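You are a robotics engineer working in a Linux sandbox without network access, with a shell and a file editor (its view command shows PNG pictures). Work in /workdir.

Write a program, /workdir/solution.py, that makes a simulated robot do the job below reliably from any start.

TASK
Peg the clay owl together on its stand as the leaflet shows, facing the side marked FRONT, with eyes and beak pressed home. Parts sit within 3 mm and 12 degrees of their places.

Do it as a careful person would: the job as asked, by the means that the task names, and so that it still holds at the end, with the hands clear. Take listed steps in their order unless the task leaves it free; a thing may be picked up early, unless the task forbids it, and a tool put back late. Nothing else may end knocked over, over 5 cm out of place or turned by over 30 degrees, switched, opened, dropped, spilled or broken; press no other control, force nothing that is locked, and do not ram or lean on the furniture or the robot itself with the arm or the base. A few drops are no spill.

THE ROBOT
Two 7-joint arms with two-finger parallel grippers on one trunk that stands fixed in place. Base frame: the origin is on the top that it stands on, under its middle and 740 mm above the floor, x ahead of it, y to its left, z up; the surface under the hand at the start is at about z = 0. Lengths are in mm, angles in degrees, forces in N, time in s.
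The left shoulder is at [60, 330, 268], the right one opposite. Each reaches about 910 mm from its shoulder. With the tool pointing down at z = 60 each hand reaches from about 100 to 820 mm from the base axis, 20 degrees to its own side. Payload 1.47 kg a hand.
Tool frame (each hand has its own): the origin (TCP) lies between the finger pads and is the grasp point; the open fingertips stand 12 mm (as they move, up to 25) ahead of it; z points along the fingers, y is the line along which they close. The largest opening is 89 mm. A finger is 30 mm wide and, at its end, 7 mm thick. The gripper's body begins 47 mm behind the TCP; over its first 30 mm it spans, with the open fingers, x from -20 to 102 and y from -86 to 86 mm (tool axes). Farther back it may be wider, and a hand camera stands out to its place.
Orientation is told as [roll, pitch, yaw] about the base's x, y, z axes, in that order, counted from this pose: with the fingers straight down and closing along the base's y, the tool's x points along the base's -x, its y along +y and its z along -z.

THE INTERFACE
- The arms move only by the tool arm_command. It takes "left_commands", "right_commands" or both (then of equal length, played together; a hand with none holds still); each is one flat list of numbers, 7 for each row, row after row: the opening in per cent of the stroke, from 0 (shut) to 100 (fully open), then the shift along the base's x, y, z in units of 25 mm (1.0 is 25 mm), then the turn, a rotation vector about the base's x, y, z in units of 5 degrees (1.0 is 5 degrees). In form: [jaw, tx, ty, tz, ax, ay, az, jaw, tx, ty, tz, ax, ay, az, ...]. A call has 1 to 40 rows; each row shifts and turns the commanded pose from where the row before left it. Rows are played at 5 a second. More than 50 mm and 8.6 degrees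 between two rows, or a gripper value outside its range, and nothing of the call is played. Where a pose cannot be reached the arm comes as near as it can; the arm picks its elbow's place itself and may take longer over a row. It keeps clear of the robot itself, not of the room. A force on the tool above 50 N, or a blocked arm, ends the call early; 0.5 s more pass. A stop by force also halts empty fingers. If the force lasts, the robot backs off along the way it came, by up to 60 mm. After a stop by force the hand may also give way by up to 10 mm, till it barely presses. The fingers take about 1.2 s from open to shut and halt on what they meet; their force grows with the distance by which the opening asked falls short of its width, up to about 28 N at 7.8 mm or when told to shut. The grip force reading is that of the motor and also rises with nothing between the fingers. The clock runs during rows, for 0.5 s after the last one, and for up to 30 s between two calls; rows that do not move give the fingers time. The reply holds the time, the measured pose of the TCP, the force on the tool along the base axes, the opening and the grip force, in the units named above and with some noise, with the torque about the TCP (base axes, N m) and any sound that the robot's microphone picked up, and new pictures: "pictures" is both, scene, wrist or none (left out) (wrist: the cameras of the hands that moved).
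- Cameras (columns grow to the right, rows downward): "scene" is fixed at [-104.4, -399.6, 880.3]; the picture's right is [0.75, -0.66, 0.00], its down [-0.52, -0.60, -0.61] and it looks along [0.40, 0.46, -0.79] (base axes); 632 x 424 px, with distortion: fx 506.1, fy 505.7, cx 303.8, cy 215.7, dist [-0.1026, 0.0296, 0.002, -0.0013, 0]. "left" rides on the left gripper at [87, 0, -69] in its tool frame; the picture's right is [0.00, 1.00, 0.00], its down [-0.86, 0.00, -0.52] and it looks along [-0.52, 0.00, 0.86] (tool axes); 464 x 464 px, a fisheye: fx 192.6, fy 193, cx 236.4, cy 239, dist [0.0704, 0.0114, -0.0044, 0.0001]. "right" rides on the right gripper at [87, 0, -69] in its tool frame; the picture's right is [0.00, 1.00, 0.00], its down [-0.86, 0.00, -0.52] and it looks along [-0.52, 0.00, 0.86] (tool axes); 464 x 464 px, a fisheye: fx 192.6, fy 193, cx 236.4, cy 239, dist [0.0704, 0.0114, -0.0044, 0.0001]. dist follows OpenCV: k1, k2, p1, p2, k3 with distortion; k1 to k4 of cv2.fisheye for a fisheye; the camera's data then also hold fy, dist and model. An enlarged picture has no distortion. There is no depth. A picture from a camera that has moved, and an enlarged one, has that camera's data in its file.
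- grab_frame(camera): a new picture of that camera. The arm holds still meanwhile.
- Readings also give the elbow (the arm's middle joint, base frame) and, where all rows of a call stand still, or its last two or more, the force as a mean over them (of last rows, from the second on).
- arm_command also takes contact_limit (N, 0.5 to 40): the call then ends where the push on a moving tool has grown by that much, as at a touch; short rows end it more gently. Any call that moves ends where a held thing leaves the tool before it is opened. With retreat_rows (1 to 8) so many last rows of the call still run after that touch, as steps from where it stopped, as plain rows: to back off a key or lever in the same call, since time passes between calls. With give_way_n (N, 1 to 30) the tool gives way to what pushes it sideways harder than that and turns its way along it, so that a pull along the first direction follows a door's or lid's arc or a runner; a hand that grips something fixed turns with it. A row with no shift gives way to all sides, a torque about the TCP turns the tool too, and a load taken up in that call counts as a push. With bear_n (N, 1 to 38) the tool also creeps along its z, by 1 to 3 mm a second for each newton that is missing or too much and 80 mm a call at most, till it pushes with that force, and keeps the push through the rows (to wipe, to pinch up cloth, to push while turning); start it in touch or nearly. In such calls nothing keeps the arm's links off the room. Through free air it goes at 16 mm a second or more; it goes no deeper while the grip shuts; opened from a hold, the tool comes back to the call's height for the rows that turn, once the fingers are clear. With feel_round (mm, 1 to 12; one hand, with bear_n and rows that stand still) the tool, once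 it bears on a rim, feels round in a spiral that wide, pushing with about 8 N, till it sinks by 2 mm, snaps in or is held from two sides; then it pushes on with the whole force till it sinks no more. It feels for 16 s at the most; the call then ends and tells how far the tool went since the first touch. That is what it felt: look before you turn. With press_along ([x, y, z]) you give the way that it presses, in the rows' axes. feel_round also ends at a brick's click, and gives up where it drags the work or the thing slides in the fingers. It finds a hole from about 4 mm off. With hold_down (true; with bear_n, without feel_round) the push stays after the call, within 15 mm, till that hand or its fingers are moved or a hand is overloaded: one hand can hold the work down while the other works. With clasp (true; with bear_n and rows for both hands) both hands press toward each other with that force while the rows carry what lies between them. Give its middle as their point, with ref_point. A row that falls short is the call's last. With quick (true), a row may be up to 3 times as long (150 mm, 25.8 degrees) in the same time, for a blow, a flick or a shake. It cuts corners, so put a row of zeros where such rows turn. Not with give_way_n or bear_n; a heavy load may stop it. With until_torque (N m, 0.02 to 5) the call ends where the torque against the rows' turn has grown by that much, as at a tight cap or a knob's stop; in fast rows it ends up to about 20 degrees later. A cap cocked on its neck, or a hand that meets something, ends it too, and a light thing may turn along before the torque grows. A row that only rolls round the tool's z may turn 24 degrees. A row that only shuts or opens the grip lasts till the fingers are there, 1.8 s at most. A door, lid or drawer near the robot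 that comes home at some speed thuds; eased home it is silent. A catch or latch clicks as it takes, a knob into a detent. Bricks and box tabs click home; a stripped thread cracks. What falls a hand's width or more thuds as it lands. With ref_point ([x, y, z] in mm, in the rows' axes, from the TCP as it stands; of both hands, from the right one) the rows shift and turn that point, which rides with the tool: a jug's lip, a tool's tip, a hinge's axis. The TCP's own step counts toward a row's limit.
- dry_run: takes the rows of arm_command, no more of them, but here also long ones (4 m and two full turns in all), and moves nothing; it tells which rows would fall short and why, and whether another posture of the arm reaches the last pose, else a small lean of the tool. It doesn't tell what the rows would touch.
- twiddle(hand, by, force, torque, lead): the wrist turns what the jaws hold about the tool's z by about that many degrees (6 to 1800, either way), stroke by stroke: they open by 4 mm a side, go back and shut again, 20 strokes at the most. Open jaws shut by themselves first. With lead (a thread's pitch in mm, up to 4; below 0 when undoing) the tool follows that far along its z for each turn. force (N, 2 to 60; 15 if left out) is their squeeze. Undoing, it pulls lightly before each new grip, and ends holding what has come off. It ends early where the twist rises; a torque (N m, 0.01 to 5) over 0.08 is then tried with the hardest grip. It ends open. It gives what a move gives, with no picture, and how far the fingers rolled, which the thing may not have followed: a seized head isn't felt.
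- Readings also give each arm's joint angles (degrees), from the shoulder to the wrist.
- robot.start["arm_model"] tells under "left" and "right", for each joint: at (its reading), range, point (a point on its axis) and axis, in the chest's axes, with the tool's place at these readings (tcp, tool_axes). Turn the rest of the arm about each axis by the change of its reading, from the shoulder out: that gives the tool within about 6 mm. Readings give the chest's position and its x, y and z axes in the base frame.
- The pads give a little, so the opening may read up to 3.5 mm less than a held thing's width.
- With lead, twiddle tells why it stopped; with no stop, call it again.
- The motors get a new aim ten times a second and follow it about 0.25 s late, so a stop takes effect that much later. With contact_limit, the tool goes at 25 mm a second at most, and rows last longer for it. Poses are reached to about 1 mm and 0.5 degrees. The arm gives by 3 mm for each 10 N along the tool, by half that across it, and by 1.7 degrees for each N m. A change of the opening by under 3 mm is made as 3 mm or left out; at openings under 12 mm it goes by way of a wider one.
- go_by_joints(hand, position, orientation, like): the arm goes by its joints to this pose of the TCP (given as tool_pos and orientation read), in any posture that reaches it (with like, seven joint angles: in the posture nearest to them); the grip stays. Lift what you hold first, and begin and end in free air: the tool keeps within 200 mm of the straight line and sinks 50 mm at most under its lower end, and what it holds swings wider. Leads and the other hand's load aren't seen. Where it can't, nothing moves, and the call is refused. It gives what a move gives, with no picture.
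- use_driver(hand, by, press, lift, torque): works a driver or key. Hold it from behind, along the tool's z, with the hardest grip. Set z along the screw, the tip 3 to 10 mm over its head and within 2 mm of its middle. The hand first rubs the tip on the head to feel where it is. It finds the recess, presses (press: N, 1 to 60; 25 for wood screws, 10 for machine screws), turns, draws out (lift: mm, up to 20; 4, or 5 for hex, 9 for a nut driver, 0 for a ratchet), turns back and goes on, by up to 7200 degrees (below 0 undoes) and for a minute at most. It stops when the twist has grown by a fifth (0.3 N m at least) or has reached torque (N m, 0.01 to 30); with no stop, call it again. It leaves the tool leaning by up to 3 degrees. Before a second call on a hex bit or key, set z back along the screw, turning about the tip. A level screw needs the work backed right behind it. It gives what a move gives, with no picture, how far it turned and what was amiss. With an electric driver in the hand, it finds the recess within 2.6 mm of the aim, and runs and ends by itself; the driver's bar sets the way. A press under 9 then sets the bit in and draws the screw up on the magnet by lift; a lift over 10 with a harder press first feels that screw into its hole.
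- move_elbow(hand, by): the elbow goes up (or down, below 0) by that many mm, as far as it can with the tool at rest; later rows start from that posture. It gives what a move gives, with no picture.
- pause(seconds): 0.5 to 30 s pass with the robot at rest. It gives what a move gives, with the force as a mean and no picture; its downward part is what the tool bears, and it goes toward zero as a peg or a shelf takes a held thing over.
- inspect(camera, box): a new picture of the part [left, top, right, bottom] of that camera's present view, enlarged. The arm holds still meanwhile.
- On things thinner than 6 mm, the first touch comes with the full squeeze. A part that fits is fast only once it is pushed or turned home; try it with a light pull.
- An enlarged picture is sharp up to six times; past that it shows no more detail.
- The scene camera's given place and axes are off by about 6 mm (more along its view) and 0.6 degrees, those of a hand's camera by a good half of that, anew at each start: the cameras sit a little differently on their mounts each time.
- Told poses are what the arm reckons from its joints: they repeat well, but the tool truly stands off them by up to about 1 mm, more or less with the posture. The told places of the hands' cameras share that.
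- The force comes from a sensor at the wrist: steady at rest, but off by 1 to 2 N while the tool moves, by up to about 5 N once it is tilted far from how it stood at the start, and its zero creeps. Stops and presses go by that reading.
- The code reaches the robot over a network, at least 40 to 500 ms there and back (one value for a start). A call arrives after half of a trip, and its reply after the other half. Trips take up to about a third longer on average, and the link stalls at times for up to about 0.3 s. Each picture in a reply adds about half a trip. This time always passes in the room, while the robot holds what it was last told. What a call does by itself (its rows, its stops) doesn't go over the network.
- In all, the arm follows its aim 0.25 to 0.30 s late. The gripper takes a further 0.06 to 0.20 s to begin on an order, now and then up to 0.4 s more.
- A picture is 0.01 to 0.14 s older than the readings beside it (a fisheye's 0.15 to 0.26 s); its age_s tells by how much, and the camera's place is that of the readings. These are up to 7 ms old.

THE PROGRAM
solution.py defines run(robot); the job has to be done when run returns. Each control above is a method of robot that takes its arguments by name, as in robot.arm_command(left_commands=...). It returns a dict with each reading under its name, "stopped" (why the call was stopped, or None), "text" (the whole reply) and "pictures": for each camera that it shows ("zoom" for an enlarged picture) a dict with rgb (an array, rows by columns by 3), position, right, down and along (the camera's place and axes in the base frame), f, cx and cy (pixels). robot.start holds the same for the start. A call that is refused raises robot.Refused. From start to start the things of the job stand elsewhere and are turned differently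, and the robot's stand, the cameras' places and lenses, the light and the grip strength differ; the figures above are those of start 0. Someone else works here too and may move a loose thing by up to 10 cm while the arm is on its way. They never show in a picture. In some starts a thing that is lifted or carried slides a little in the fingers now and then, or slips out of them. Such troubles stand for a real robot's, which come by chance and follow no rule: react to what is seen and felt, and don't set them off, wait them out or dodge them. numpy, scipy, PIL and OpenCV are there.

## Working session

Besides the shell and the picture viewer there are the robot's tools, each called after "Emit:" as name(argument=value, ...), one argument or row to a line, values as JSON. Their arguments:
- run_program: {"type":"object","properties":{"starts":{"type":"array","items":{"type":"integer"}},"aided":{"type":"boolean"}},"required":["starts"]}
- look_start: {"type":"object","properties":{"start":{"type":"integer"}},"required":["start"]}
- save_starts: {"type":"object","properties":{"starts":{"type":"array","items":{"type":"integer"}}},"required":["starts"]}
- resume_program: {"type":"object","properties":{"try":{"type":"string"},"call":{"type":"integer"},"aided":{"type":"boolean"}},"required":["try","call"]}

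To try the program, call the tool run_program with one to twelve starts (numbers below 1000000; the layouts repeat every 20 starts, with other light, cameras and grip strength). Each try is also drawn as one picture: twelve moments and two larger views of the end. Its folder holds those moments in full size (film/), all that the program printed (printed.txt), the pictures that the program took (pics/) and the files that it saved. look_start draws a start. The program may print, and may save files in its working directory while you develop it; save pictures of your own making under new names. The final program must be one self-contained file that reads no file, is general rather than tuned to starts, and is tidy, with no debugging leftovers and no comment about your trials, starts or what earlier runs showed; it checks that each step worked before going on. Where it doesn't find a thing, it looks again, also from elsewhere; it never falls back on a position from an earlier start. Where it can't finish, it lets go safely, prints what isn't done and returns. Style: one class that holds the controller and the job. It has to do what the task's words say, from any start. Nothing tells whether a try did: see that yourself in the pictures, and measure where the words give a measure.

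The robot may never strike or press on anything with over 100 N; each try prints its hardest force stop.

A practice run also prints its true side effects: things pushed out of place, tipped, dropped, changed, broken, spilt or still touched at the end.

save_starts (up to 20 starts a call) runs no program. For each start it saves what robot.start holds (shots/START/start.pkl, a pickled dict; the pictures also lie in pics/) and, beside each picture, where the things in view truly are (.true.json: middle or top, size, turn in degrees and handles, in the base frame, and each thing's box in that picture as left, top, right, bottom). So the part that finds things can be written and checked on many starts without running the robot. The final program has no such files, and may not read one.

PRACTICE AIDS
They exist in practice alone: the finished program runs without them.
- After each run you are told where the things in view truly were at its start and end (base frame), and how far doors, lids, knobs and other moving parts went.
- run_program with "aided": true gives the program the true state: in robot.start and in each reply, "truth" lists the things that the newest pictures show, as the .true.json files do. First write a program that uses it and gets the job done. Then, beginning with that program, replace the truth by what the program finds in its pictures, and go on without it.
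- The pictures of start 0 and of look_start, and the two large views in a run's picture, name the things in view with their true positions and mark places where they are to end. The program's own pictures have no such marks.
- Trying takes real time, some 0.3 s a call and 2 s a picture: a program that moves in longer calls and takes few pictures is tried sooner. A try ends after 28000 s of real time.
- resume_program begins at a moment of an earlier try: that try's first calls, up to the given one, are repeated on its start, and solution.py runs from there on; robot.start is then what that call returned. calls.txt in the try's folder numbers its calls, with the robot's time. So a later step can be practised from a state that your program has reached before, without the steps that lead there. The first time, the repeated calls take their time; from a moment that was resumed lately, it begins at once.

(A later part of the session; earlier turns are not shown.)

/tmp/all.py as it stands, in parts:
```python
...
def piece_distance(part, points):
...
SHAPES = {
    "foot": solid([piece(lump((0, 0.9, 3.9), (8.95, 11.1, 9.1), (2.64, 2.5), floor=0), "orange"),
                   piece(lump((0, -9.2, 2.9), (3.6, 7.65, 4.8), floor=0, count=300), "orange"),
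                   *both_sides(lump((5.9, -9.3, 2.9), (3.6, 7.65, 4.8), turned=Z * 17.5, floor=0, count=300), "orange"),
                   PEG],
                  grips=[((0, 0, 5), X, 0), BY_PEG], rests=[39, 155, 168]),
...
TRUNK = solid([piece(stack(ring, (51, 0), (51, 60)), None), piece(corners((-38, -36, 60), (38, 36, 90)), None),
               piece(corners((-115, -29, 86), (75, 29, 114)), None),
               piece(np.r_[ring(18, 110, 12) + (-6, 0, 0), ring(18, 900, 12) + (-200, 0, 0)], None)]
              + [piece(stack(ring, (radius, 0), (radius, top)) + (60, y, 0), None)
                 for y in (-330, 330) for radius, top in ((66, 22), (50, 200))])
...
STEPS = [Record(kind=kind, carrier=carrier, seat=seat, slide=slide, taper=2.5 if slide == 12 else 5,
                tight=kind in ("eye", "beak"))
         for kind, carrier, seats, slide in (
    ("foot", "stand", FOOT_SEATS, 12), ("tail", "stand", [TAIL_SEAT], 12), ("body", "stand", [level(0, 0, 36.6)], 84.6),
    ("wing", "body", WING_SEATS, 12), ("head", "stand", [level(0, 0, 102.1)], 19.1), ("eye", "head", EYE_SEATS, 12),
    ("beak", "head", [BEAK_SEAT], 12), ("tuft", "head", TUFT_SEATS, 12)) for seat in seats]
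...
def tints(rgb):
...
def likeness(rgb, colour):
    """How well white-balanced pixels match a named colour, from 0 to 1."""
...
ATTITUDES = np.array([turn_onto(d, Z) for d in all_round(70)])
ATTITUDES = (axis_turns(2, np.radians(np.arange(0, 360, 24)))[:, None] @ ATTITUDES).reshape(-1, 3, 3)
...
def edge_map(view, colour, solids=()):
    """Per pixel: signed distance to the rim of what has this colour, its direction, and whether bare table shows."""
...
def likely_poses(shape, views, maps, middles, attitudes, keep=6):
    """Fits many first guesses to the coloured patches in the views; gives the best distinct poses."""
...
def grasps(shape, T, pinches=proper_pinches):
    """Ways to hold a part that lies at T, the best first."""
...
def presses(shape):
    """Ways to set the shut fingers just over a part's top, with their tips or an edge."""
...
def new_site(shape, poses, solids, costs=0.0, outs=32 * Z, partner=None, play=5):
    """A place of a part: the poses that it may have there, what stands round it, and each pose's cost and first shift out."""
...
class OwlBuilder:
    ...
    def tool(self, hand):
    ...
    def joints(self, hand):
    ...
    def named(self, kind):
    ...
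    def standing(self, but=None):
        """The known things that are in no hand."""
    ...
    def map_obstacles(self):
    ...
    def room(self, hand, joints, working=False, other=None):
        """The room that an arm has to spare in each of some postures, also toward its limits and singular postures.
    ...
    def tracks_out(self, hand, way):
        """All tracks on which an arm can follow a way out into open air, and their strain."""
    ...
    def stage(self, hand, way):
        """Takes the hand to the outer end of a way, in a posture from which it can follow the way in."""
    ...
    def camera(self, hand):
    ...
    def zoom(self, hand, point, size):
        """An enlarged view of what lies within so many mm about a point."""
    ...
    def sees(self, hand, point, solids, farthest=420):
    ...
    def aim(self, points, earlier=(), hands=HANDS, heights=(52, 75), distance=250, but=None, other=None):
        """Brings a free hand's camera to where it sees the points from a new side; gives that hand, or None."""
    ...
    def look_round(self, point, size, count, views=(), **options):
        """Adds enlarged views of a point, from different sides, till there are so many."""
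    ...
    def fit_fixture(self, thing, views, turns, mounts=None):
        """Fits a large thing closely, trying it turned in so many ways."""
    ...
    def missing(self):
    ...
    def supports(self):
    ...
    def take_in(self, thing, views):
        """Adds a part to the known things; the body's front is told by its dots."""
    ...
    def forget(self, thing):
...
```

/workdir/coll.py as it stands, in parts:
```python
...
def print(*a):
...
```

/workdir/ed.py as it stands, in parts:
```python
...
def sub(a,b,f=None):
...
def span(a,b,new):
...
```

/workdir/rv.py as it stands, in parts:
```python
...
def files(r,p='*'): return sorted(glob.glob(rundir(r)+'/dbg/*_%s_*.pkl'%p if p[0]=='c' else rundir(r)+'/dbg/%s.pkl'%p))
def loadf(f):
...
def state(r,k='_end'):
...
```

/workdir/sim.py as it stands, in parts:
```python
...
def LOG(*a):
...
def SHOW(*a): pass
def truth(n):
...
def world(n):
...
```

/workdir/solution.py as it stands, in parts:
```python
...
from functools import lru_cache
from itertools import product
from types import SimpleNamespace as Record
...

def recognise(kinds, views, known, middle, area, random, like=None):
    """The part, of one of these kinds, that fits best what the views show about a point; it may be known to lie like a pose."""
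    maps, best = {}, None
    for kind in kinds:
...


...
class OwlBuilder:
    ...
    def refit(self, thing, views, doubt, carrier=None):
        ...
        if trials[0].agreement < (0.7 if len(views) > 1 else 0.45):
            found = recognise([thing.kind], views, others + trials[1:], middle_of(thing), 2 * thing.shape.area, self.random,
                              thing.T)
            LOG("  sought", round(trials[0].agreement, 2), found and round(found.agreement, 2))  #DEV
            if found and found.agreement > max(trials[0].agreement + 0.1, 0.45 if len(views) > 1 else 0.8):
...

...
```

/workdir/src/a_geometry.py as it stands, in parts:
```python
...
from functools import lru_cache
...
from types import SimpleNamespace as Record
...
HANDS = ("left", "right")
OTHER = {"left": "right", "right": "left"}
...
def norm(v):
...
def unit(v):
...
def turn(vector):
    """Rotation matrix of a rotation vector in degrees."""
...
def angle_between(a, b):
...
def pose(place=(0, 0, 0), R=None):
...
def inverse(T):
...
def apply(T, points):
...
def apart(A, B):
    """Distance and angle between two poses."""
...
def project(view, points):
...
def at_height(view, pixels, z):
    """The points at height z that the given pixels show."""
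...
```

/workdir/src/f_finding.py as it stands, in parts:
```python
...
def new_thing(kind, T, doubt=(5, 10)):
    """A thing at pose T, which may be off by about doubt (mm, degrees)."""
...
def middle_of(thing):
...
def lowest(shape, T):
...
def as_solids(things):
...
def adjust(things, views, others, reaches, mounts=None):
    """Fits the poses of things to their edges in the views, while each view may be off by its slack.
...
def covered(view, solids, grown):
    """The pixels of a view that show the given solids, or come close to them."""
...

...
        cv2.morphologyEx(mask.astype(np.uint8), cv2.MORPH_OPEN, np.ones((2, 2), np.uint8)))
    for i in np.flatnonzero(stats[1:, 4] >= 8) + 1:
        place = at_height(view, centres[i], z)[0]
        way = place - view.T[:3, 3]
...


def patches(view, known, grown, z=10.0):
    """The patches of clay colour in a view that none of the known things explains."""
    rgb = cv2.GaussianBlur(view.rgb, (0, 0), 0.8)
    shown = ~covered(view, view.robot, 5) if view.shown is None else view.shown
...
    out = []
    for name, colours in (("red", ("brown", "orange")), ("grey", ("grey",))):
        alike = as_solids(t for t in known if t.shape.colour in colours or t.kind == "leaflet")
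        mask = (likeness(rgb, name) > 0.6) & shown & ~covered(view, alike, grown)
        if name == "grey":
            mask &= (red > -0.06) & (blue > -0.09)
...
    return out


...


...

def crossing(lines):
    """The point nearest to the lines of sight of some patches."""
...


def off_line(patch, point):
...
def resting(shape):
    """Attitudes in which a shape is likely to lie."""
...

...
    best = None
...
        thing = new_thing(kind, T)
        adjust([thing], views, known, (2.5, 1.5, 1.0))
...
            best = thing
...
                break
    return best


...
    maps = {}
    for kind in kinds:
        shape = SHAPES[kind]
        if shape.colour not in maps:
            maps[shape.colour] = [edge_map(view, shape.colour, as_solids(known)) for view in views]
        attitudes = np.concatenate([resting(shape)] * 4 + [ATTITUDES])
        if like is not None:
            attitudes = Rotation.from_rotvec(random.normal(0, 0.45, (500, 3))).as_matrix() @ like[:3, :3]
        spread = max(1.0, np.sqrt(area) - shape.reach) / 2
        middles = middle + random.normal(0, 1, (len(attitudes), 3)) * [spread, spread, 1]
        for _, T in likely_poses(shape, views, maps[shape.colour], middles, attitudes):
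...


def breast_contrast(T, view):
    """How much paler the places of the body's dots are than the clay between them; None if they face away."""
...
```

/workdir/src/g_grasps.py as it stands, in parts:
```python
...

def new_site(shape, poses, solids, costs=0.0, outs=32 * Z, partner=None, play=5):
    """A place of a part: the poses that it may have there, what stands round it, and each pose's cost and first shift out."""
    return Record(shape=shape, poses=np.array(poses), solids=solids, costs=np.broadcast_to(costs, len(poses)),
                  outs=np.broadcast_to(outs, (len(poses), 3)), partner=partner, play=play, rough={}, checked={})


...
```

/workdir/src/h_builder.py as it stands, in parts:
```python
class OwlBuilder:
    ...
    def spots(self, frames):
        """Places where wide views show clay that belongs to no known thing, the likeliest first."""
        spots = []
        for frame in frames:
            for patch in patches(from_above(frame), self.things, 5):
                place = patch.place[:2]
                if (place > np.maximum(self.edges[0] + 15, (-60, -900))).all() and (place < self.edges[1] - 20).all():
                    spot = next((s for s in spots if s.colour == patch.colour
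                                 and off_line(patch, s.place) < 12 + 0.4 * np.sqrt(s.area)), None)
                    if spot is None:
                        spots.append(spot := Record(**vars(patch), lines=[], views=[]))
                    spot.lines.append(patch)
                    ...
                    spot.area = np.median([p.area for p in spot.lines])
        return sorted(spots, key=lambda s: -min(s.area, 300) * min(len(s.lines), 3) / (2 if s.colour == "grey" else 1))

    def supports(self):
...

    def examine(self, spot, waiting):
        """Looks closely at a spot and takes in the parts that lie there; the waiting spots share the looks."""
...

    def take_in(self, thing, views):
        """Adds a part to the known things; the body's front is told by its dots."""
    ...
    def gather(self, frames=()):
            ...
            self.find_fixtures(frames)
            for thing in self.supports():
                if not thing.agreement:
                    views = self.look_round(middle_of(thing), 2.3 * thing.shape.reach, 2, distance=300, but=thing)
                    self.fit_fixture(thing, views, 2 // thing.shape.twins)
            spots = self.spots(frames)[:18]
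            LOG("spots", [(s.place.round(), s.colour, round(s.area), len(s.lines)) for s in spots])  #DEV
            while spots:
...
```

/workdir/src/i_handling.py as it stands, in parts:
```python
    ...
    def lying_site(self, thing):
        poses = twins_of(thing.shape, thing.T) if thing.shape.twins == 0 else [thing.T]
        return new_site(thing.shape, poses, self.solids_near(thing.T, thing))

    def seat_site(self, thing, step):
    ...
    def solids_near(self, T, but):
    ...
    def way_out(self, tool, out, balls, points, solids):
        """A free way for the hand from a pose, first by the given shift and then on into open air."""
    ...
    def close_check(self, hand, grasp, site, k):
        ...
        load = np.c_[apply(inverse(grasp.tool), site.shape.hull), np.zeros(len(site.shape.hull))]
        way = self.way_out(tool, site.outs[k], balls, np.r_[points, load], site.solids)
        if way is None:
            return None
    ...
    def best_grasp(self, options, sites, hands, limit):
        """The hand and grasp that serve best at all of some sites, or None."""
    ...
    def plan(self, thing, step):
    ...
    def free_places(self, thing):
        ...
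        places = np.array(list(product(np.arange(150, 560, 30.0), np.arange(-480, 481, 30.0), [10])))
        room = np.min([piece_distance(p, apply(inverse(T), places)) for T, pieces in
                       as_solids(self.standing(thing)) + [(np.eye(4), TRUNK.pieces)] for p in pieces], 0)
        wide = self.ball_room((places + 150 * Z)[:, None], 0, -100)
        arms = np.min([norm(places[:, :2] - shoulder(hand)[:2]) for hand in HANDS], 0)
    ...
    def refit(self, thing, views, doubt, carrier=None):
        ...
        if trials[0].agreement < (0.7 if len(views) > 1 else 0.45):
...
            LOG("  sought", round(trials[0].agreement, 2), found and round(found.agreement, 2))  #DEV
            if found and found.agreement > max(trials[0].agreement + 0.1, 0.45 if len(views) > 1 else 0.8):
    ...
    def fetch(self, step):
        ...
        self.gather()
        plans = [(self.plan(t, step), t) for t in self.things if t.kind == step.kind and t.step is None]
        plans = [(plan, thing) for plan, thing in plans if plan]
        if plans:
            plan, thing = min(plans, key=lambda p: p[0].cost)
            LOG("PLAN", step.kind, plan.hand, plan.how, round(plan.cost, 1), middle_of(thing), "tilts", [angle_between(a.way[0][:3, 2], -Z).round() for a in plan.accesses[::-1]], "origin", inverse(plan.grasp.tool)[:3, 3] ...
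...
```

View /workdir/v/a.jpg

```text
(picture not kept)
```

```bash
cd /workdir && cat > e1.py <<'E'
from ed import *
span('def patches(view','def crossing(','''def blobs(view, mask, z):
    """The connected parts of a mask: each one's line of sight, and its place and area if it is at height z."""
    _, labels, stats, centres = cv2.connectedComponentsWithStats(
        cv2.morphologyEx(mask.astype(np.uint8), cv2.MORPH_OPEN, np.ones((2, 2), np.uint8)))
    for i in np.flatnonzero(stats[1:, 4] >= 8) + 1:
        place = at_height(view, centres[i], z)[0]
        way = place - view.T[:3, 3]
        area = stats[i, 4] * (norm(way) / view.lens.K[0, 0]) ** 2 * (unit(way) @ view.T[:3, 2]) ** 3
        if 15 < area < 12000:
            yield Record(place=place, area=area, eye=view.T[:3, 3], way=unit(way)), labels == i


def patches(view, known, grown, z=10.0):
    """The patches of clay colour in a view that none of the known things explains."""
    rgb = cv2.GaussianBlur(view.rgb, (0, 0), 0.8)
    shown = ~covered(view, view.robot, 5) if view.shown is None else view.shown
    red, blue, _ = tints(rgb)
    out = []
    for name, colours in (("red", ("brown", "orange")), ("grey", ("grey",))):
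        alike = as_solids(t for t in known if t.shape.colour in colours or t.kind == "leaflet")
        mask = (likeness(rgb, name) > 0.6) & shown & ~covered(view, alike, grown)
        if name == "grey":
            mask &= (red > -0.06) & (blue > -0.09)
        for patch, inside in blobs(view, mask, z):
            if patch.area > 45:
                patch.colour = name if name == "grey" else "orange" if np.median((red + blue)[inside]) < -0.12 else "brown"
                out.append(patch)
    return out


def specks(view, colour, z):
    """The small dark or wooden spots in a view that have pale clay all round them."""
    rgb, scale = cv2.GaussianBlur(view.rgb, (0, 0), 1.0), view.lens.K[0, 0] / 250
    light, pale = rgb[..., 1], likeness(rgb, "grey")
    wide, outer, inner = (np.ones((int(size * scale) + 2,) * 2, np.uint8) for size in (16, 4, 2))
    mask = light < 0.45 * cv2.morphologyEx(light, cv2.MORPH_CLOSE, wide) if colour == "dark" else likeness(rgb, colour) > 0.7
    mask = cv2.morphologyEx(np.uint8(mask), cv2.MORPH_CLOSE, outer) & ~covered(view, view.robot, 3)
    return [speck for speck, inside in blobs(view, mask, z) if speck.area < 130
            and pale[cv2.dilate(np.uint8(inside), outer) > cv2.dilate(np.uint8(inside), inner)].mean() > 0.7]


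def eye_signs(views, z):
    """Places where two views agree on what may be an eye's pupil or its pin, with the poses that the eye may then have."""
    signs = []
    for colour, least, height, tilts in (("dark", 36, 10.5, (0, 53, 90)), ("wood", 15, -6, (180, 90))):
        turns = [turn(Z * yaw) @ turn(X * tilt) for tilt in tilts for yaw in range(0, 360 if tilt % 180 else 1, 24)]
        for first, second in combinations([specks(view, colour, z) for view in views], 2):
            for pair in product(first, second):
                place = crossing(pair)
                if (off_line(pair[0], place) < 1.5 and max(s.area for s in pair) > least
                        and all(norm(place - sign.place) > 4 for sign in signs)):
                    signs.append(Record(place=place, poses=[pose(place - height * R[:, 2], R) for R in turns],
                                        colour="grey", area=350, lines=pair, views=[]))
    return signs


''')
span('def recognise(','def breast_contrast','''def best_fit(guesses, views, known):
    """Of some guesses, each a kind of part and its pose, the one that fits the views best."""
    best = None
    for kind, T in guesses:
        thing = new_thing(kind, T)
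        adjust([thing], views, known, (2.5, 1.5, 1.0))
        if thing.agreement > 0.3:
            adjust([thing], views, known, (1.0, 1.0, 0.6, 0.4))
        if thing.seen > 45 and lowest(thing.shape, thing.T) > -2.5 and (best is None or thing.agreement > best.agreement):
            best = thing
            if best.agreement > 0.88:
                break
    return best


def first_guesses(kinds, views, known, middle, area, random, like=None):
    """Kinds of parts and poses that roughly match what the views show about a point; they may be known to be like a pose."""
    maps = {}
    for kind in kinds:
        shape = SHAPES[kind]
        if shape.colour not in maps:
            maps[shape.colour] = [edge_map(view, shape.colour, as_solids(known)) for view in views]
        attitudes = np.concatenate([resting(shape)] * 4 + [ATTITUDES])
        if like is not None:
            attitudes = Rotation.from_rotvec(random.normal(0, 0.45, (500, 3))).as_matrix() @ like[:3, :3]
        spread = max(1.0, np.sqrt(area) - shape.reach) / 2
        middles = middle + random.normal(0, 1, (len(attitudes), 3)) * [spread, spread, 1]
        for _, T in likely_poses(shape, views, maps[shape.colour], middles, attitudes):
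            yield kind, T


''')
sub('from itertools import product','from itertools import combinations, product')
sub('''            found = recognise([thing.kind], views, others + trials[1:], middle_of(thing), 2 * thing.shape.area, self.random,
                              thing.T)
''','''            known = others + trials[1:]
            guesses = first_guesses([thing.kind], views, known, middle_of(thing), 2 * thing.shape.area, self.random, thing.T)
            found = best_fit(guesses, views, known)
''')
E
PYTHONPATH=. python3 e1.py; cat > t35.py <<'E'
from rv import *
import sys
for r in sys.argv[1:]:
    n=int(r.split('.')[1])%20; eyes=[np.array(t['centre']) for t in truth(n) if 'eye' in t['name']]
    out=[]
    for f in files(r,'*examine'):
        V,T,K=loadf(f); K=[k for k in K if k.kind!='eye']
        vis=[e for e in eyes if sum(apply(inverse(v.T),e)[2]>0 and (lambda u:(u>30).all() and (u<434).all())(project(v,e)) for v in V)>1]
        t0=time.time(); S=eye_signs(V,20); res=[]
        for s in S:
            t=best_fit((('eye',P) for P in s.poses),V,K)
            res.append('%s%.2f/%.0f'%('d' if len(s.poses)>20 else 'w',t.agreement,min(norm(middle_of(t)-e) for e in eyes)) if t else 'none')
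        if vis or S: out.append('%d:%s(%.1fs)'%(len(vis),','.join(res),time.time()-t0))
    print(r,' '.join(out),flush=True)
E
(python3 t35.py 017.6 017.1 017.7 017.8 017.9 017.12 > o1 &  python3 t35.py 016.0 016.2 016.3 016.4 016.10 016.11 017.13 > o2; wait); cat o1 o2
```

```text
017.6 0:w0.09/446,w0.14/445,w0.15/471(1.6s) 0:d0.16/384,d0.40/381,w0.10/392(3.0s) 1:d0.85/2(1.3s) 1:d0.82/1(2.2s) 0:d0.81/2(2.2s) 1:d0.88/0(1.3s) 1:d0.85/0(2.1s) 1:d0.90/2(0.3s) 1:d0.85/1(2.1s) 1:d0.89/2(0.3s) 1:d0.85/1(2.1s) 1:d0.84/1,d0.16/49,d0.45/5(10.2s) 1:d0.80/1(2.2s) 1:d0.92/1(0.3s) 0:w0.15/468,w0.15/499(1.5s)
017.1 0:d0.17/581,d0.35/581,w0.16/589(3.1s) 0:d0.91/1(0.4s) 1:d0.94/2(0.3s) 1:d0.95/1(0.3s) 1:d0.96/1(0.3s)
017.7 0:d0.39/400,d0.39/397,w0.15/404(3.2s) 1:d0.92/1(0.2s) 1:d0.92/1(0.4s) 1:d0.93/1(0.7s) 0:d0.93/1(0.3s) 1:d0.92/1(0.4s) 1:d0.94/1(0.3s) 1:d0.93/1,none(2.0s)
017.8 1:d0.98/0(0.3s) 0:d0.18/394,d0.42/390,d0.22/386(4.0s) 1:d0.97/1(0.3s) 1:d0.86/1(2.2s) 1:d0.85/1(3.6s) 1:d0.87/1(1.7s)
017.9 0:d0.36/300,d0.22/299(2.8s) 1:d0.96/1(0.3s) 2:d0.95/1,d0.87/1,d0.17/36(4.4s) 2:d0.93/1,d0.87/1(1.8s) 2:d0.95/1,d0.90/1(0.6s) 1:d0.91/1,d0.97/1(0.4s) 1:d0.93/1(0.3s)
017.12 0:d0.23/433,d0.26/425(2.8s) 1:d0.96/1(0.3s) 1:d0.95/1,d0.89/1(0.4s) 1:d0.95/1,d0.89/1(0.4s) 2:d0.94/1,d0.93/1(0.6s) 2:d0.92/0,d0.91/0,none(3.0s) 1:d0.89/1(0.3s) 1:d0.90/1(0.4s) 2:d0.94/1,d0.88/1(1.5s)
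016.0 0:d0.98/0(0.2s) 0:d0.29/438,d0.15/433(2.1s) 2:d0.93/1,d0.94/1(0.4s) 1:d0.96/1(0.3s) 0:d0.34/486,d0.22/469(2.6s)
016.2 0:d0.33/298,w0.17/276,w0.23/284,w0.27/312(3.3s) 1:d0.85/1(1.3s) 1:d0.88/1(1.6s) 1:d0.87/1(1.5s) 1:d0.89/1(0.4s) 0:d0.94/1(0.4s) 1:(0.2s) 0:w0.96/318(0.3s) 1:(0.2s) 1:(0.2s)
016.3 0:w0.23/443(0.8s) 1:d0.74/3(2.1s) 0:d0.90/2(0.3s) 1:d0.84/2(2.2s) 1:d0.80/1,d0.86/1,d0.35/5(9.9s) 1:d0.91/1(0.3s) 1:d0.90/1(0.4s) 1:d0.89/1(0.6s) 1:d0.86/2(1.6s) 1:d0.87/2(2.1s) 1:d0.92/2(0.3s) 0:d0.97/2(0.4s) 0:d0.17/593,d0.43/602,d0.16/606,w0.23/580(4.6s)
016.4 0:d0.96/1(0.3s) 0:d0.31/271,d0.19/286,d0.41/278,d0.27/288,w0.23/270,w0.24/278(6.6s) 1:d0.92/1(0.3s) 0:w0.14/534,w0.17/512(1.6s) 1:d0.88/1(0.3s) 1:d0.86/1(2.3s) 1:d0.86/1,d0.57/19(8.0s) 0:d0.84/1(2.3s) 0:d0.78/1(4.0s) 1:d0.86/1(1.8s) 1:d0.87/1(2.3s) 0:d0.79/1(2.2s) 1:d0.89/0(0.3s) 0:w0.23/253(0.9s)
016.10 0:w0.16/560,w0.17/530(1.3s) 0:d0.34/306,d0.18/307(2.7s) 1:d0.87/1(1.7s) 1:d0.93/2(0.3s) 1:d0.71/2,d0.90/1(2.4s) 1:d0.97/1(0.2s)
016.11 0:w0.15/509(0.8s) 0:d0.39/587,w0.16/590,w0.18/592(2.7s) 1:d0.88/1(1.4s) 1:d0.88/1(0.4s) 2:d0.87/1,d0.86/1(2.7s) 2:d0.87/1,d0.88/1(2.3s) 1:d0.92/1(0.3s) 1:d0.91/1(0.4s) 2:d0.90/1,d0.87/1,d0.74/18,d0.36/176,d0.34/210,none,d0.86/14(18.8s) 1:d0.90/1(0.2s) 1:d0.91/1(0.2s)
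017.13 1:d0.88/1(1.1s) 1:d0.85/1(1.0s) 0:d0.91/1(0.3s) 1:d0.92/1(0.2s) 0:w0.12/421,w0.15/438(1.2s) 0:d0.17/253,d0.47/259,d0.20/263(3.2s)
```

```bash
cd /workdir && cat > t36.py <<'E'
from rv import *
r='016.11';eyes=[np.array(t['centre']) for t in truth(11) if 'eye' in t['name']]; print(eyes)
for f in files(r,'*examine'):
    V,T,K=loadf(f); K=[k for k in K if k.kind!='eye']
    S=eye_signs(V,20)
    if len(S)>5:
        print(f,len(V),[unit(v.T[:3,3]-eyes[0]) for v in V])
        for s in S:
            t=best_fit((('eye',P) for P in s.poses),V,K)
            print(s.place,[round(l.area) for l in s.lines],t and (middle_of(t),t.agreement,t.seen,angle_between(t.T[:3,2],Z)))
E
python3 t36.py
```

```text
[array([ 213., -231.,   21.]), array([ 207., -280.,   21.])]
/workdir/runs/016_start11/dbg/018_c95_examine.pkl 5 [array([0.48, 0.35, 0.8 ]), array([ 0.63, -0.34,  0.7 ]), array([ 0.04, -0.7 ,  0.71]), array([-0.41,  0.17,  0.89]), array([-0.42,  0.16,  0.89])]
[ 208.3  -279.53   34.45] [53, 52] (array([ 207.21, -279.74,   21.67]), 0.9036423202929271, 560, 0.14861305296850139)
[ 212.86 -230.54   32.07] [22, 68] (array([ 213.26, -230.13,   21.84]), 0.8741123305358296, 327, 0.14115646090526776)
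[ 212.08 -284.22   21.54] [64, 64] (array([ 217.44, -291.2 ,   11.44]), 0.7396641993139561, 63, 41.81456183920837)
[ 133.3  -205.33  196.94] [64, 18] (array([ 138.09, -202.36,  177.52]), 0.36, 125, 54.19538489189294)
[ 125.73 -198.2   208.22] [64, 68] (array([ 136.2 , -199.37,  214.09]), 0.33868777910457526, 134, 100.41878048978016)
[ 119.3 -194.   221.6] [68, 64] None
[ 218.46 -231.88   21.54] [68, 68] (array([ 221.22, -232.92,   10.3 ]), 0.8607594936708861, 79, 11.767033480728488)
```

```bash
cd /workdir && cat > e1.py <<'E'
from ed import *
sub('''        if thing.seen > 45 and lowest(thing.shape, thing.T) > -2.5 and (best is None or thing.agreement > best.agreement):
''','''        if thing.seen > 45 and (best is None or thing.agreement > best.agreement) and not buried(thing, known):
''')
sub('''def best_fit(guesses''','''def distance_to(solids, points):
    return np.min([np.full(np.shape(points)[:-1], 1e3)]
                  + [piece_distance(p, apply(inverse(T), points)) for T, pieces in solids for p in pieces], 0)


def buried(thing, known):
    """Whether a thing would stick in the table, or deep in the known things."""
    return (lowest(thing.shape, thing.T) < -2.5
            or np.median(distance_to(as_solids(known), apply(thing.T, thing.shape.core))) < 0)


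def best_fit(guesses''')
sub('''                if (off_line(pair[0], place) < 1.5 and max(s.area for s in pair) > least
                        and all(''','''                if (off_line(pair[0], place) < 1.5 and max(s.area for s in pair) > least and pair[0].way @ pair[1].way < 0.97
                        and abs(place[2] - z) < 40 and all(''')
sub('''        room = np.min([piece_distance(p, apply(inverse(T), places)) for T, pieces in
                       as_solids(self.standing(thing)) + [(np.eye(4), TRUNK.pieces)] for p in pieces], 0)
''','''        room = distance_to(as_solids(self.standing(thing)) + [(np.eye(4), TRUNK.pieces)], places)
''')
sub('''        return sorted(spots, key=lambda s: -min(s.area, 300) * min(len(s.lines), 3) / (2 if s.colour == "grey" else 1))
''','''        for spot in spots:
            smear = spot.area < 900 and distance_to(as_solids(self.supports()), spot.place) < 12
            spot.odds = min(spot.area, 300) * min(len(spot.lines), 3) / (1 if spot.colour != "grey" else 20 if smear else 2)
        return sorted(spots, key=lambda spot: -spot.odds)
''')
span('''    def examine(self''','''    def take_in(self''','''    def new_eye_signs(self, views, z):
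        parts = as_solids(t for t in self.things if t.shape.grips)
        return [sign for sign in eye_signs(views, z) if distance_to(parts, sign.place) > 3]

    def guesses_at(self, spot, seen, kinds):
        """Kinds and poses of parts that may lie at a spot, going by the patches seen in each of its views."""
        for sign in self.new_eye_signs(spot.views, spot.place[2]) if "eye" in kinds and spot.area < 1200 else ():
            if norm(sign.place - spot.place) < 35:
                yield from product(["eye"], sign.poses)
        sets = [s for s in product(*[s[:4] for s in seen if s]) if len(s) > 1]
        if sets:
            lines = min(sets, key=lambda s: sum(off_line(p, crossing(s)) + 0.1 * off_line(p, spot.place) for p in s))
            area = max(p.area for p in lines)
            kinds.sort(key=lambda k: abs(np.log(SHAPES[k].area / area))
                       + 3 * np.mean([SHAPES[k].colour != p.colour for p in lines]))
            yield from first_guesses(kinds, spot.views, self.things, crossing(lines), area, self.random)

    def look_at(self, spot, waiting):
        """Adds a view of a spot from a new side; the waiting spots share the look."""
        hand = self.aim(spot.place + 8 * Z, spot.views)
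        for s in [spot] + waiting if hand else ():
            sight = self.camera(hand).T[:3, 3] - s.place
            if s is spot or (len(s.views) < 2 and len(s.lines) > 1 and unit(sight)[2] > 0.7
                             and self.sees(hand, s.place + 15 * Z, as_solids(self.things))
                             and all(angle_between(sight, v.T[:3, 3] - s.place) > 30 for v in s.views)):
                s.views.append(self.zoom(hand, s.place, 50 + np.sqrt(s.area)))

    def examine(self, spot, waiting):
        """Looks closely at a spot, from more sides where it is not clear, and takes in the parts that lie there."""
        for count, enough in ((2, 0.8), (3, 0.7), (5, 0.55)):
            while kinds := [kind for kind in self.missing() if (SHAPES[kind].colour == "grey") == (spot.colour == "grey")]:
                for _ in range(count - len(spot.views)):
                    self.look_at(spot, waiting)
                seen = [[p for p in patches(view, self.things, 1.5, spot.place[2])
                         if (p.colour == "grey") == (spot.colour == "grey") and p.area > 70
                         and off_line(p, spot.place) < 20 + 0.4 * np.sqrt(spot.area)] for view in spot.views]
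                thing = best_fit(self.guesses_at(spot, seen, kinds), spot.views, self.things)
                if thing: LOG("examine", spot.place, spot.colour, round(spot.area), len(spot.views), (thing.kind, round(thing.agreement, 2), middle_of(thing), round(angle_between(thing.T[:3, 2], Z)), lowest(thing.shape, thing.T).round(1))); SHOW("examine", spot.views, [thing])  #DEV
                if thing and thing.agreement > enough:
                    self.take_in(thing, spot.views)
                elif thing and thing.agreement > 0.3 or count == 2 and any(seen):
                    break
                else:
                    return

''')
sub('''            for thing in self.supports():
                if not thing.agreement:
                    views = self.look_round(middle_of(thing), 2.3 * thing.shape.reach, 2, distance=300, but=thing)
                    self.fit_fixture(thing, views, 2 // thing.shape.twins)
            spots = self.spots(frames)[:18]
''','''            spots = []
            for thing in self.supports():
                if not thing.agreement or attempt and "eye" in self.missing():
                    views = self.look_round(middle_of(thing), 2.3 * thing.shape.reach, 2 + attempt, distance=300, but=thing)
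                    spots += self.new_eye_signs(views, 30)[:4]
                    if not thing.agreement:
                        self.fit_fixture(thing, views, 2 // thing.shape.twins)
            spots += self.spots(frames)[:18]
''')
# sites where the part stays
sub('''def new_site(shape, poses, solids, costs=0.0, outs=32 * Z, partner=None, play=5):
    """A place of a part: the poses that it may have there, what stands round it, and each pose's cost and first shift out."""
    return Record(shape=shape, poses=np.array(poses), solids=solids, costs=np.broadcast_to(costs, len(poses)),
                  outs=np.broadcast_to(outs, (len(poses), 3)), partner=partner, play=play, rough={}, checked={})
''','''def new_site(shape, poses, solids, costs=0.0, outs=32 * Z, partner=None, play=5, stays=False):
    """A place of a part: the poses that it may have there, what stands round it, and each pose's cost and first shift out."""
    return Record(shape=shape, poses=np.array(poses), solids=solids, costs=np.broadcast_to(costs, len(poses)), stays=stays,
                  outs=np.broadcast_to(outs, (len(poses), 3)), partner=partner, play=play, rough={}, checked={})
''')
sub('''        return new_site(thing.shape, poses, self.solids_near(thing.T, thing))
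''','''        return new_site(thing.shape, poses, self.solids_near(thing.T, thing), stays=thing.step is not None)
''')
sub('''        way = self.way_out(tool, site.outs[k], balls, np.r_[points, load], site.solids)
''','''        moving, solids = (points, site.solids + part) if site.stays else (np.r_[points, load], site.solids)
        way = self.way_out(tool, site.outs[k], balls, moving, solids)
''')
sub('''        plans = [(self.plan(t, step), t) for t in self.things if t.kind == step.kind and t.step is None]
        plans = [(plan, thing) for plan, thing in plans if plan]
        if plans:
''','''        parts = [t for t in self.things if t.kind == step.kind and t.step is None]
        plans = [(plan, thing) for thing in parts if (plan := self.plan(thing, step))]
        for thing in () if plans else parts:
            self.forget(thing)
        if plans:
''')
E
PYTHONPATH=. python3 e1.py; cat > t37.py <<'E'
from rv import *
import time
for r in ('017.13','017.7','017.12','016.10'):
    b=state(r); h=b.named('head'); t0=time.time()
    p=b.best_grasp(grasps(h.shape,h.T),[b.lying_site(h)],HANDS,30)
    print(r,p and (p.hand,p.cost,p.accesses[0].way[0][:3,1:].T,p.accesses[0].opening),time.time()-t0)
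    for t in b.things:
        if t.step and r in('017.13','016.10'):
            site=b.lying_site(t); site.outs=12*site.poses[:,:3,2]; t0=time.time()
            b2=b.things; b.things=[x for x in b.things if not x.step or [s is x.step for s in STEPS].index(True)<=[s is t.step for s in STEPS].index(True)]
            b.map_obstacles(); site=b.lying_site(t); site.outs=12*site.poses[:,:3,2]
            p=b.best_grasp(presses(t.shape),[site],HANDS,45); print('  press',t.kind,p and (p.hand,round(p.cost,1)),round(time.time()-t0),end=''); b.things=b2
E
python3 t37.py
```

```text
017.13 ('left', 0.5004804583671317, array([[ -0.1 ,   1.  ,  -0.  ],
       [ -0.  ,  -0.  ,  -1.  ],
       [359.79,  50.27, 125.66]]), 68) 0.29383373260498047
  press tail ('right', 0.0) 0  press foot ('right', 0.0) 0  press wing ('left', 0.0) 0  press beak ('left', 0.0) 1  press eye ('left', 0.5) 1  press eye ('left', 0.0) 1  press head ('left', 0.1) 0  press body None 0  press wing ('left', 0.1) 0  press tuft ('left', 0.0) 0  press tuft ('left', 0.0) 0  press foot ('left', 0.0) 0017.7 ('left', 0.5865724155198124, array([[ -0.1 ,   0.99,   0.01],
       [ -0.01,   0.  ,  -1.  ],
       [360.29,  49.71, 125.36]]), 68) 0.19948363304138184
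017.12 ('left', 0.4277001327748057, array([[ -0.09,   1.  ,  -0.  ],
       [ -0.02,  -0.  ,  -1.  ],
       [359.55,  99.45, 125.42]]), 68) 0.19604063034057617
016.10 ('left', 0.36966802454031095, array([[ -0.03,   1.  ,  -0.01],
       [ -0.  ,  -0.01,  -1.  ],
       [309.74,  -0.66, 125.18]]), 68) 0.20168232917785645
  press wing ('left', 0.0) 0  press tail ('left', 0.6) 0  press foot ('right', 0.0) 0  press head ('left', 0.0) 0  press body None 0  press beak ('left', 0.0) 1  press eye ('left', 0.0) 1  press eye ('left', 0.0) 1  press tuft ('left', 0.0) 0  press tuft ('left', 0.1) 0  press foot ('left', 0.0) 0  press wing ('left', 0.0) 0
```

```bash
cd /workdir && sed -n 1,164p src/b_arm.py | grep -v "^$" | awk 'NR<=200' | cut -c1-150; sed -n 180,200p src/b_arm.py
```

```text
# ---------------------------------------------------------------- the arms
# The right arm with all joints at zero, from its shoulder; the left arm is its mirror image.
SIDE = {"left": -1.0, "right": 1.0}
JOINT_POINTS = np.array([[0, 0, 0], [0, 0, 0], [0, 0, 293], [52.5, 0, 293], [-25, 0, 635.5],
                         [-25, 0, 635.5], [-101, 0, 732.5], [-101, 0, 882.4]])
JOINT_LOW = np.array([-175, -116, -175, -3, -175, -95, -175.0])
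JOINT_HIGH = np.array([175, 118, 175, 179, 175, 178, 175.0])
TOOL_AT_ZERO = np.diag([-1.0, -1.0, 1.0])
LINK_SHAPES = {  # link: (radius, centre line)
    0: (48, [(0, 0, -250), (0, 0, -100)]),
    1: (47, [(0, 0, -60), (0, -8, 5), (0, 45, 0)]),
    2: (46, [(0, 85, -3), (0, 85, 100), (0, 0, 115), (0, 0, 170)]),
    3: (44, [(0, 0, 215), (0, 0, 265), (52.5, 5, 293), (52.5, -40, 293)]),
    4: (42, [(52.5, -78, 293), (-22, -80, 385), (-25, 3, 390), (-25, 0, 440)]),
    5: (38, [(-25, 0, 480), (-25, 0, 510), (-25, -68, 565), (-25, -70, 638)]),
    6: (41, [(-25, -30, 635), (-25, 10, 633), (-101, 0, 628), (-101, 0, 720)]),
}
SELF_GAPS = [(8, (0, 2), 42), (8, (3, 5), 30), (6, (0, 2), 30), (5, (0, 2), 22)]  # closer, the arm swerves of itself
MEETING_GAPS = [(8, 6, 30), (6, 8, 30), (6, 6, 42)]  # between the arms, up to these links, while the hands meet
def beads(line, spacing):
    """Points along a line of straight pieces."""
    line = np.array(line, float)
    out = [line[:1]]
    for a, b in zip(line, line[1:]):
        out.append(np.linspace(a, b, int(np.ceil(norm(b - a) / spacing)) + 1)[1:])
    return np.concatenate(out)
ARM_BALLS = np.array([[link, *(p - JOINT_POINTS[max(link - 1, 0)]), radius]
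                      for link, (radius, line) in LINK_SHAPES.items() for p in beads(line, 48)])
BALL_LINK = ARM_BALLS[:, 0].astype(int)
def shoulder(hand):
    return np.array([60, -330 * SIDE[hand], 268])
def axis_turns(axis, angles):
    """Rotation matrices about y (axis 1) or z (axis 2), for an array of angles in radians."""
    c, s = np.cos(angles), np.sin(angles)
    i, j = (2, 0) if axis == 1 else (0, 1)
    R = np.zeros(np.shape(angles) + (3, 3))
    R[..., axis, axis] = 1
    R[..., i, i] = R[..., j, j] = c
    R[..., i, j], R[..., j, i] = -s, s
    return R
def link_frames(hand, joints):
    """Rotations and origins of the base, the seven links and the tool, for N postures."""
    q = np.radians(np.atleast_2d(joints))
    R = np.zeros((len(q), 9, 3, 3))
    p = np.zeros((len(q), 9, 3))
    R[:, 0], p[:, :2] = np.eye(3), shoulder(hand)
    for i in range(7):
        R[:, i + 1] = R[:, i] @ (axis_turns(1, q[:, i]) if i % 2 else axis_turns(2, SIDE[hand] * q[:, i]))
        p[:, i + 2] = p[:, i + 1] + R[:, i + 1] @ (JOINT_POINTS[i + 1] - JOINT_POINTS[i])
    R[:, 8] = R[:, 7] @ TOOL_AT_ZERO
    return R, p
def tool_of(hand, joints):
    """The tool's pose for each of an array of postures."""
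    R, p = link_frames(hand, np.reshape(joints, (-1, 7)))
    T = np.tile(np.eye(4), (len(R), 1, 1))
    T[:, :3, :3], T[:, :3, 3] = R[:, 8], p[:, 8]
    return T.reshape(np.shape(joints)[:-1] + (4, 4))
def postures(hand, poses, step=12.0, spare=12.0, sag=60.0):
    """Joint angles that put the tool at any of some poses, and at which; in closed form for each angle of joint 7."""
    poses = np.reshape(poses, (-1, 4, 4))
    which, branch, q7 = (a.ravel() for a in np.meshgrid(np.arange(len(poses)), [1.0, -1.0],
                                                        np.radians(np.arange(-162.0, 163, step))))
    R7 = poses[which, :3, :3] @ TOOL_AT_ZERO
    R6 = R7 @ axis_turns(2, -q7)
    wrist = poses[which, :3, 3] - R7 @ (JOINT_POINTS[7] - JOINT_POINTS[6]) - R6 @ (JOINT_POINTS[6] - JOINT_POINTS[5])
    s = np.einsum("nij,ni->nj", R6, shoulder(hand) - wrist)
    upper, fore = JOINT_POINTS[3], JOINT_POINTS[4] - JOINT_POINTS[3]
    with np.errstate(invalid="ignore", divide="ignore"):
        bend = np.arccos((norm(s) ** 2 - upper @ upper - fore @ fore) / (2 * norm(upper) * norm(fore)))
        q4 = bend + np.arctan2(upper[0], upper[2]) - np.arctan2(fore[0], fore[2])
        t = -(axis_turns(1, -q4) @ upper + fore)
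        q6 = branch * np.arccos(t[:, 2] / np.hypot(s[:, 0], s[:, 2])) - np.arctan2(s[:, 0], s[:, 2])
        u = np.einsum("nij,nj->ni", axis_turns(1, q6), s)
        q5 = np.arctan2(t[:, 1], t[:, 0]) - np.arctan2(u[:, 1], u[:, 0])
        R3 = R6 @ axis_turns(1, -q6) @ axis_turns(2, -q5) @ axis_turns(1, -q4)
        q2 = np.arccos(np.clip(R3[:, 2, 2], -1, 1))
        q1 = np.arctan2(R3[:, 1, 2], R3[:, 0, 2])
        q3 = np.arctan2(R3[:, 2, 1], -R3[:, 2, 0])
    q = np.r_[np.c_[q1, q2, q3, q4, q5, q6, q7], np.c_[q1 + np.pi, -q2, q3 + np.pi, q4, q5, q6, q7]]
    real = np.isfinite(q).all(1)
    q, which = np.degrees(q[real]), np.tile(which, 2)[real]
    q[:, ::2] *= SIDE[hand]
    middle = (JOINT_LOW + JOINT_HIGH) / 2
    q = (q - middle + 180) % 360 - 180 + middle
    within = joint_room(q) > spare
    within[within] = elbow_sag(hand, q[within]) < sag
    return q[within], which[within]
def joint_room(joints):
    return np.minimum(joints - JOINT_LOW, JOINT_HIGH - joints).min(-1)
def jacobians(hand, R, p):
    axes = np.stack([R[:, i + 1, :, 1] if i % 2 else SIDE[hand] * R[:, i + 1, :, 2] for i in range(7)], 1)
    return np.concatenate([np.cross(axes, p[:, 8:] - p[:, 1:8]) / 300, axes], -1).transpose(0, 2, 1)
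def agility(hand, joints):
    """How far postures are from a singular one."""
    J = jacobians(hand, *link_frames(hand, joints))
    return np.sqrt(np.abs(np.linalg.eigvalsh(J @ J.transpose(0, 2, 1))[:, 0]))
def elbow_sag(hand, joints):
    """By what angle the elbow has swung from its highest place, about the line from shoulder to wrist."""
    elbow, wrist = np.moveaxis(link_frames(hand, joints)[1][:, 4:6] - shoulder(hand), 1, 0)
    return angle_between(np.cross(wrist, elbow), np.cross(wrist, Z))
def follow(hand, joints, way):
    """The postures that N given ones pass through as the tool follows a list of close poses."""
    q = np.array(np.atleast_2d(joints), float)
    out = []
    for T in way:
        for _ in range(2):
            R, p = link_frames(hand, q)
            J = jacobians(hand, R, p)
            D = T[..., :3, :3] @ R[:, 8].transpose(0, 2, 1)
            D = (D - D.transpose(0, 2, 1)) / 2
            miss = np.c_[(T[..., :3, 3] - p[:, 8]) / 300, D[:, 2, 1], D[:, 0, 2], D[:, 1, 0]]
            Jt = J.transpose(0, 2, 1)
            q = q + np.degrees((Jt @ np.linalg.solve(J @ Jt + 1e-5 * np.eye(6), miss[..., None]))[..., 0])
        out.append(q)
    return np.array(out)
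def straight(A, B, step=15.0, angle=5.0):
    """Close poses on the straight way from A to B, without A."""
    distance, turned = apart(A, B)
    count = int(max(1, np.ceil(distance / step), np.ceil(turned / angle)))
    return [between(A, B, (i + 1) / count) for i in range(count)]
def sweep(hand, start, end):
    """The tool's way, in steps that fit a row, as all joints turn evenly from one posture to another."""
    way = tool_of(hand, np.linspace(start, end, 21))
    steps = np.array([apart(A, B) for A, B in zip(way, way[1:])]) / (42, 7.5)
    return tool_of(hand, np.linspace(start, end, int(20 * steps.max()) + 3))[1:]
def knuckle(opening):
    """Where a finger's outer hinge lies (y, z in the tool's axes) at this opening."""
    y = opening / 2 + 26.0
    return y, np.sqrt(55.0 ** 2 - (y - 35.0) ** 2) - 90.8


def box(T, low, high):
    """An obstacle that spans low to high in the axes T."""
    low, high = np.array(low, float), np.array(high, float)
    T, half = T @ pose((low + high) / 2), np.abs(high - low) / 2
    return Record(into=inverse(T), half=half, top=T[2, 3] + np.abs(T[2, :3]) @ half)


def box_distance(block, points):
    d = np.abs(apply(block.into, points)) - block.half
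    return norm(np.maximum(d, 0)) + np.minimum(d.max(-1), 0)


def ball_gap(centres, radii, others, other_radii):
    """The least gap between two sets of balls, for each of N postures."""
    square = ((centres ** 2).sum(-1)[..., None] + (others ** 2).sum(-1)[..., None, :]
              - 2 * centres @ np.swapaxes(others, -1, -2))
    return (np.sqrt(np.maximum(square, 0)) - radii[:, None] - other_radii).min((-1, -2))
```

```bash
cd /workdir && cat > t38.py <<'E'
from rv import *
import time
for r,k in (('017.8',10),('017.6',5),('017.8',6),('017.12',10),('017.9',5),('016.3',10),('016.11',0)):
    b=state(r,k); step=STEPS[k]
    ps=[p for t in b.things if t.kind==step.kind and t.step is None and (p:=b.plan(t,step))]
    p=min(ps,key=lambda p:p.cost); a=p.accesses[-1]; h=p.hand
    tr,st=b.tracks_out(h,a.way); g=tr[-1][st<np.inf]
    print(r,k,h,'now',b.joints(h).round(),'at',b.tool(h)[:3,3].round(),'other',b.tool(OTHER[h])[:3,3].round(),'to',a.way[-1][:3,3].round(),len(g))
    rm=b.room(h,g); print('   free goals',(rm>0).sum(),'room',rm.max().round(),g[rm.argmax()].round(),g[0].round(),g[-1].round())
    t0=time.time(); print('   stage',b.stage(h,a.way),round(time.time()-t0,1))
E
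python3 t38.py
```

```text
017.8 10 left now [-107.  -35.  149.   76.   10.  110. -107.] at [351. -29. 216.] other [259.  52. 157.] to [ 361. -108.  140.] 26
   free goals 18 room 49.0 [ -9.  44.  79. 113. -56.  65.  75.] [ -9.  44.  79. 113. -56.  65.  75.] [-104.  -46.  146.   71. -158.  -64. -156.]
   stage False 14.4
017.6 5 left now [-10. -10.  14. 156.  82.  74.  36.] at [360. 102. 185.] other [456. -28. 213.] to [284. 373. 144.] 11
   free goals 11 room 35.0 [  64.  -31.  -53.  149.  144.  -54. -101.] [  92.   38. -124.  150. -142.  -55.  161.] [  64.  -31.  -53.  149.  144.  -54. -101.]
   stage True 1.1
017.8 6 left now [-74. -37. 119.  99.  10.  85. 132.] at [360. -17. 166.] other [485.  69. 279.] to [230. 319. 142.] 11
   free goals 11 room 32.0 [  90.  -40.  -63.  151.  146.  -65. -135.] [ 116.   24. -124.  149. -161.  -57.  146.] [  77.  -26.  -58.  149.  157.  -59. -151.]
   stage True 4.0
017.12 10 left now [  76.   24.  -37.   92.    9.  101. -100.] at [358.  23. 216.] other [215.  80. 197.] to [ 228. -170.  140.] 25
   free goals 1 room 22.0 [   4.   48.   83.  114.  -59.   66. -117.] [   4.   48.   83.  114.  -59.   66. -117.] [ -73.  -58.  111.   77. -125.  -73.   -9.]
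   stage True 10.0
017.9 5 left now [  19.   22.  -27.  142. -102.  -72.   18.] at [361. 126. 161.] other [254.  60. 176.] to [211. 172. 144.] 9
   free goals 0 room -56.0 [ 149.   24. -116.  143. -157.  -55.  -43.] [ 149.   24. -116.  143. -157.  -55.  -43.] [132. -31. -66. 144. 148. -59.  31.]
   stage False 6.8
016.3 10 left now [ 72.  41.  -8.  59. -19. 118. -93.] at [338. -88. 256.] other [238.  -2. 168.] to [202. -43. 141.] 25
   free goals 0 room -90.0 [ 16.  -5.  54. 135.   2.  53. 134.] [ 16.  -5.  54. 135.   2.  53. 134.] [ -63.  -43.  110.  103. -141.  -69.  -80.]
   stage False 12.6
016.11 0 right now [ 25. -28. -31. 154.   0.  74. 130.] at [ 278. -308.  150.] other [282. 431. 150.] to [ 391. -265.  119.] 11
   free goals 11 room 24.0 [ 60.  25. -67. 123.  35.  89.   7.] [ 69.  44. -81. 121.  47. 101.  -5.] [ 138.  -14. -139.  126.   13.   77.   28.]
   stage True 0.1
```

```bash
cd /workdir && sed -n '/def stage/,/def view_of/p' src/h_builder.py | tail -14; cat > t39.py <<'E'
"routing benchmark: random aims and stagings"
from sim import *
import sys
fails=[0,0,0,0]; t0=time.time(); Q=[]
for n in map(int,sys.argv[1:]):
    b=world(n); rng=np.random.default_rng(n); parts=[t for t in b.things if t.shape.grips]
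    for i in range(14):
        t=parts[rng.integers(len(parts))]; h=HANDS[rng.integers(2)]
        fails[0]+=not b.aim(apply(b.named('stand').T,60*Z),[b.camera(x) for x in HANDS],[h],(20,32,45),230); fails[1]+=1
        b.map_obstacles(); G=grasps(t.shape,t.T)[:400]; g=G[rng.integers(len(G))]; G=[x for x in G if apart(x.tool,g.tool)[1]<25]
        p=b.best_grasp(G,[b.lying_site(t)],[h],14)
        if p:
            ok=b.stage(h,p.accesses[0].way); fails[2]+=not ok; fails[3]+=1; Q.append(b.joints(h))
print(fails,round(time.time()-t0),np.abs(Q).mean(0).round(),(np.array(Q)[:,5]<0).mean())
E
(python3 t39.py 8 9 3 > o1 & python3 t39.py 6 12 11 > o2; wait); cat o1 o2
```

```text
            if self.go(hand, track[-1], strain / 2, lambda joints: self.track(hand, joints, way[::-1])[1]):
                inward = self.track(hand, self.joints(hand)[None], way[::-1])[0][:, 0]
                return (not self.crowds(hand, inward) or self.make_way(other, inward)) and self.can_follow(hand, way[::-1])
        return False

    def crowds(self, hand, track):
        """Whether the other arm is in the way of any of these postures."""
        centres, radii, _ = arm_balls(hand, track, self.on_tool(hand))
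        theirs, their_radii, links = arm_balls(OTHER[hand], self.joints(OTHER[hand]), self.on_tool(OTHER[hand]))
        return not self.meeting and ball_gap(centres, radii, theirs[0, links >= 2], their_radii[links >= 2]).min() < 55

    # ------------------------------------------------------------ looking

    def view_of(self, camera, picture):
[1, 42, 5, 37] 91 [ 47.  26.  29. 120.  26.  61.  78.] 0.10810810810810811
[0, 42, 4, 37] 118 [ 64.  27.  35. 124.  60.  56.  79.] 0.2972972972972973
```

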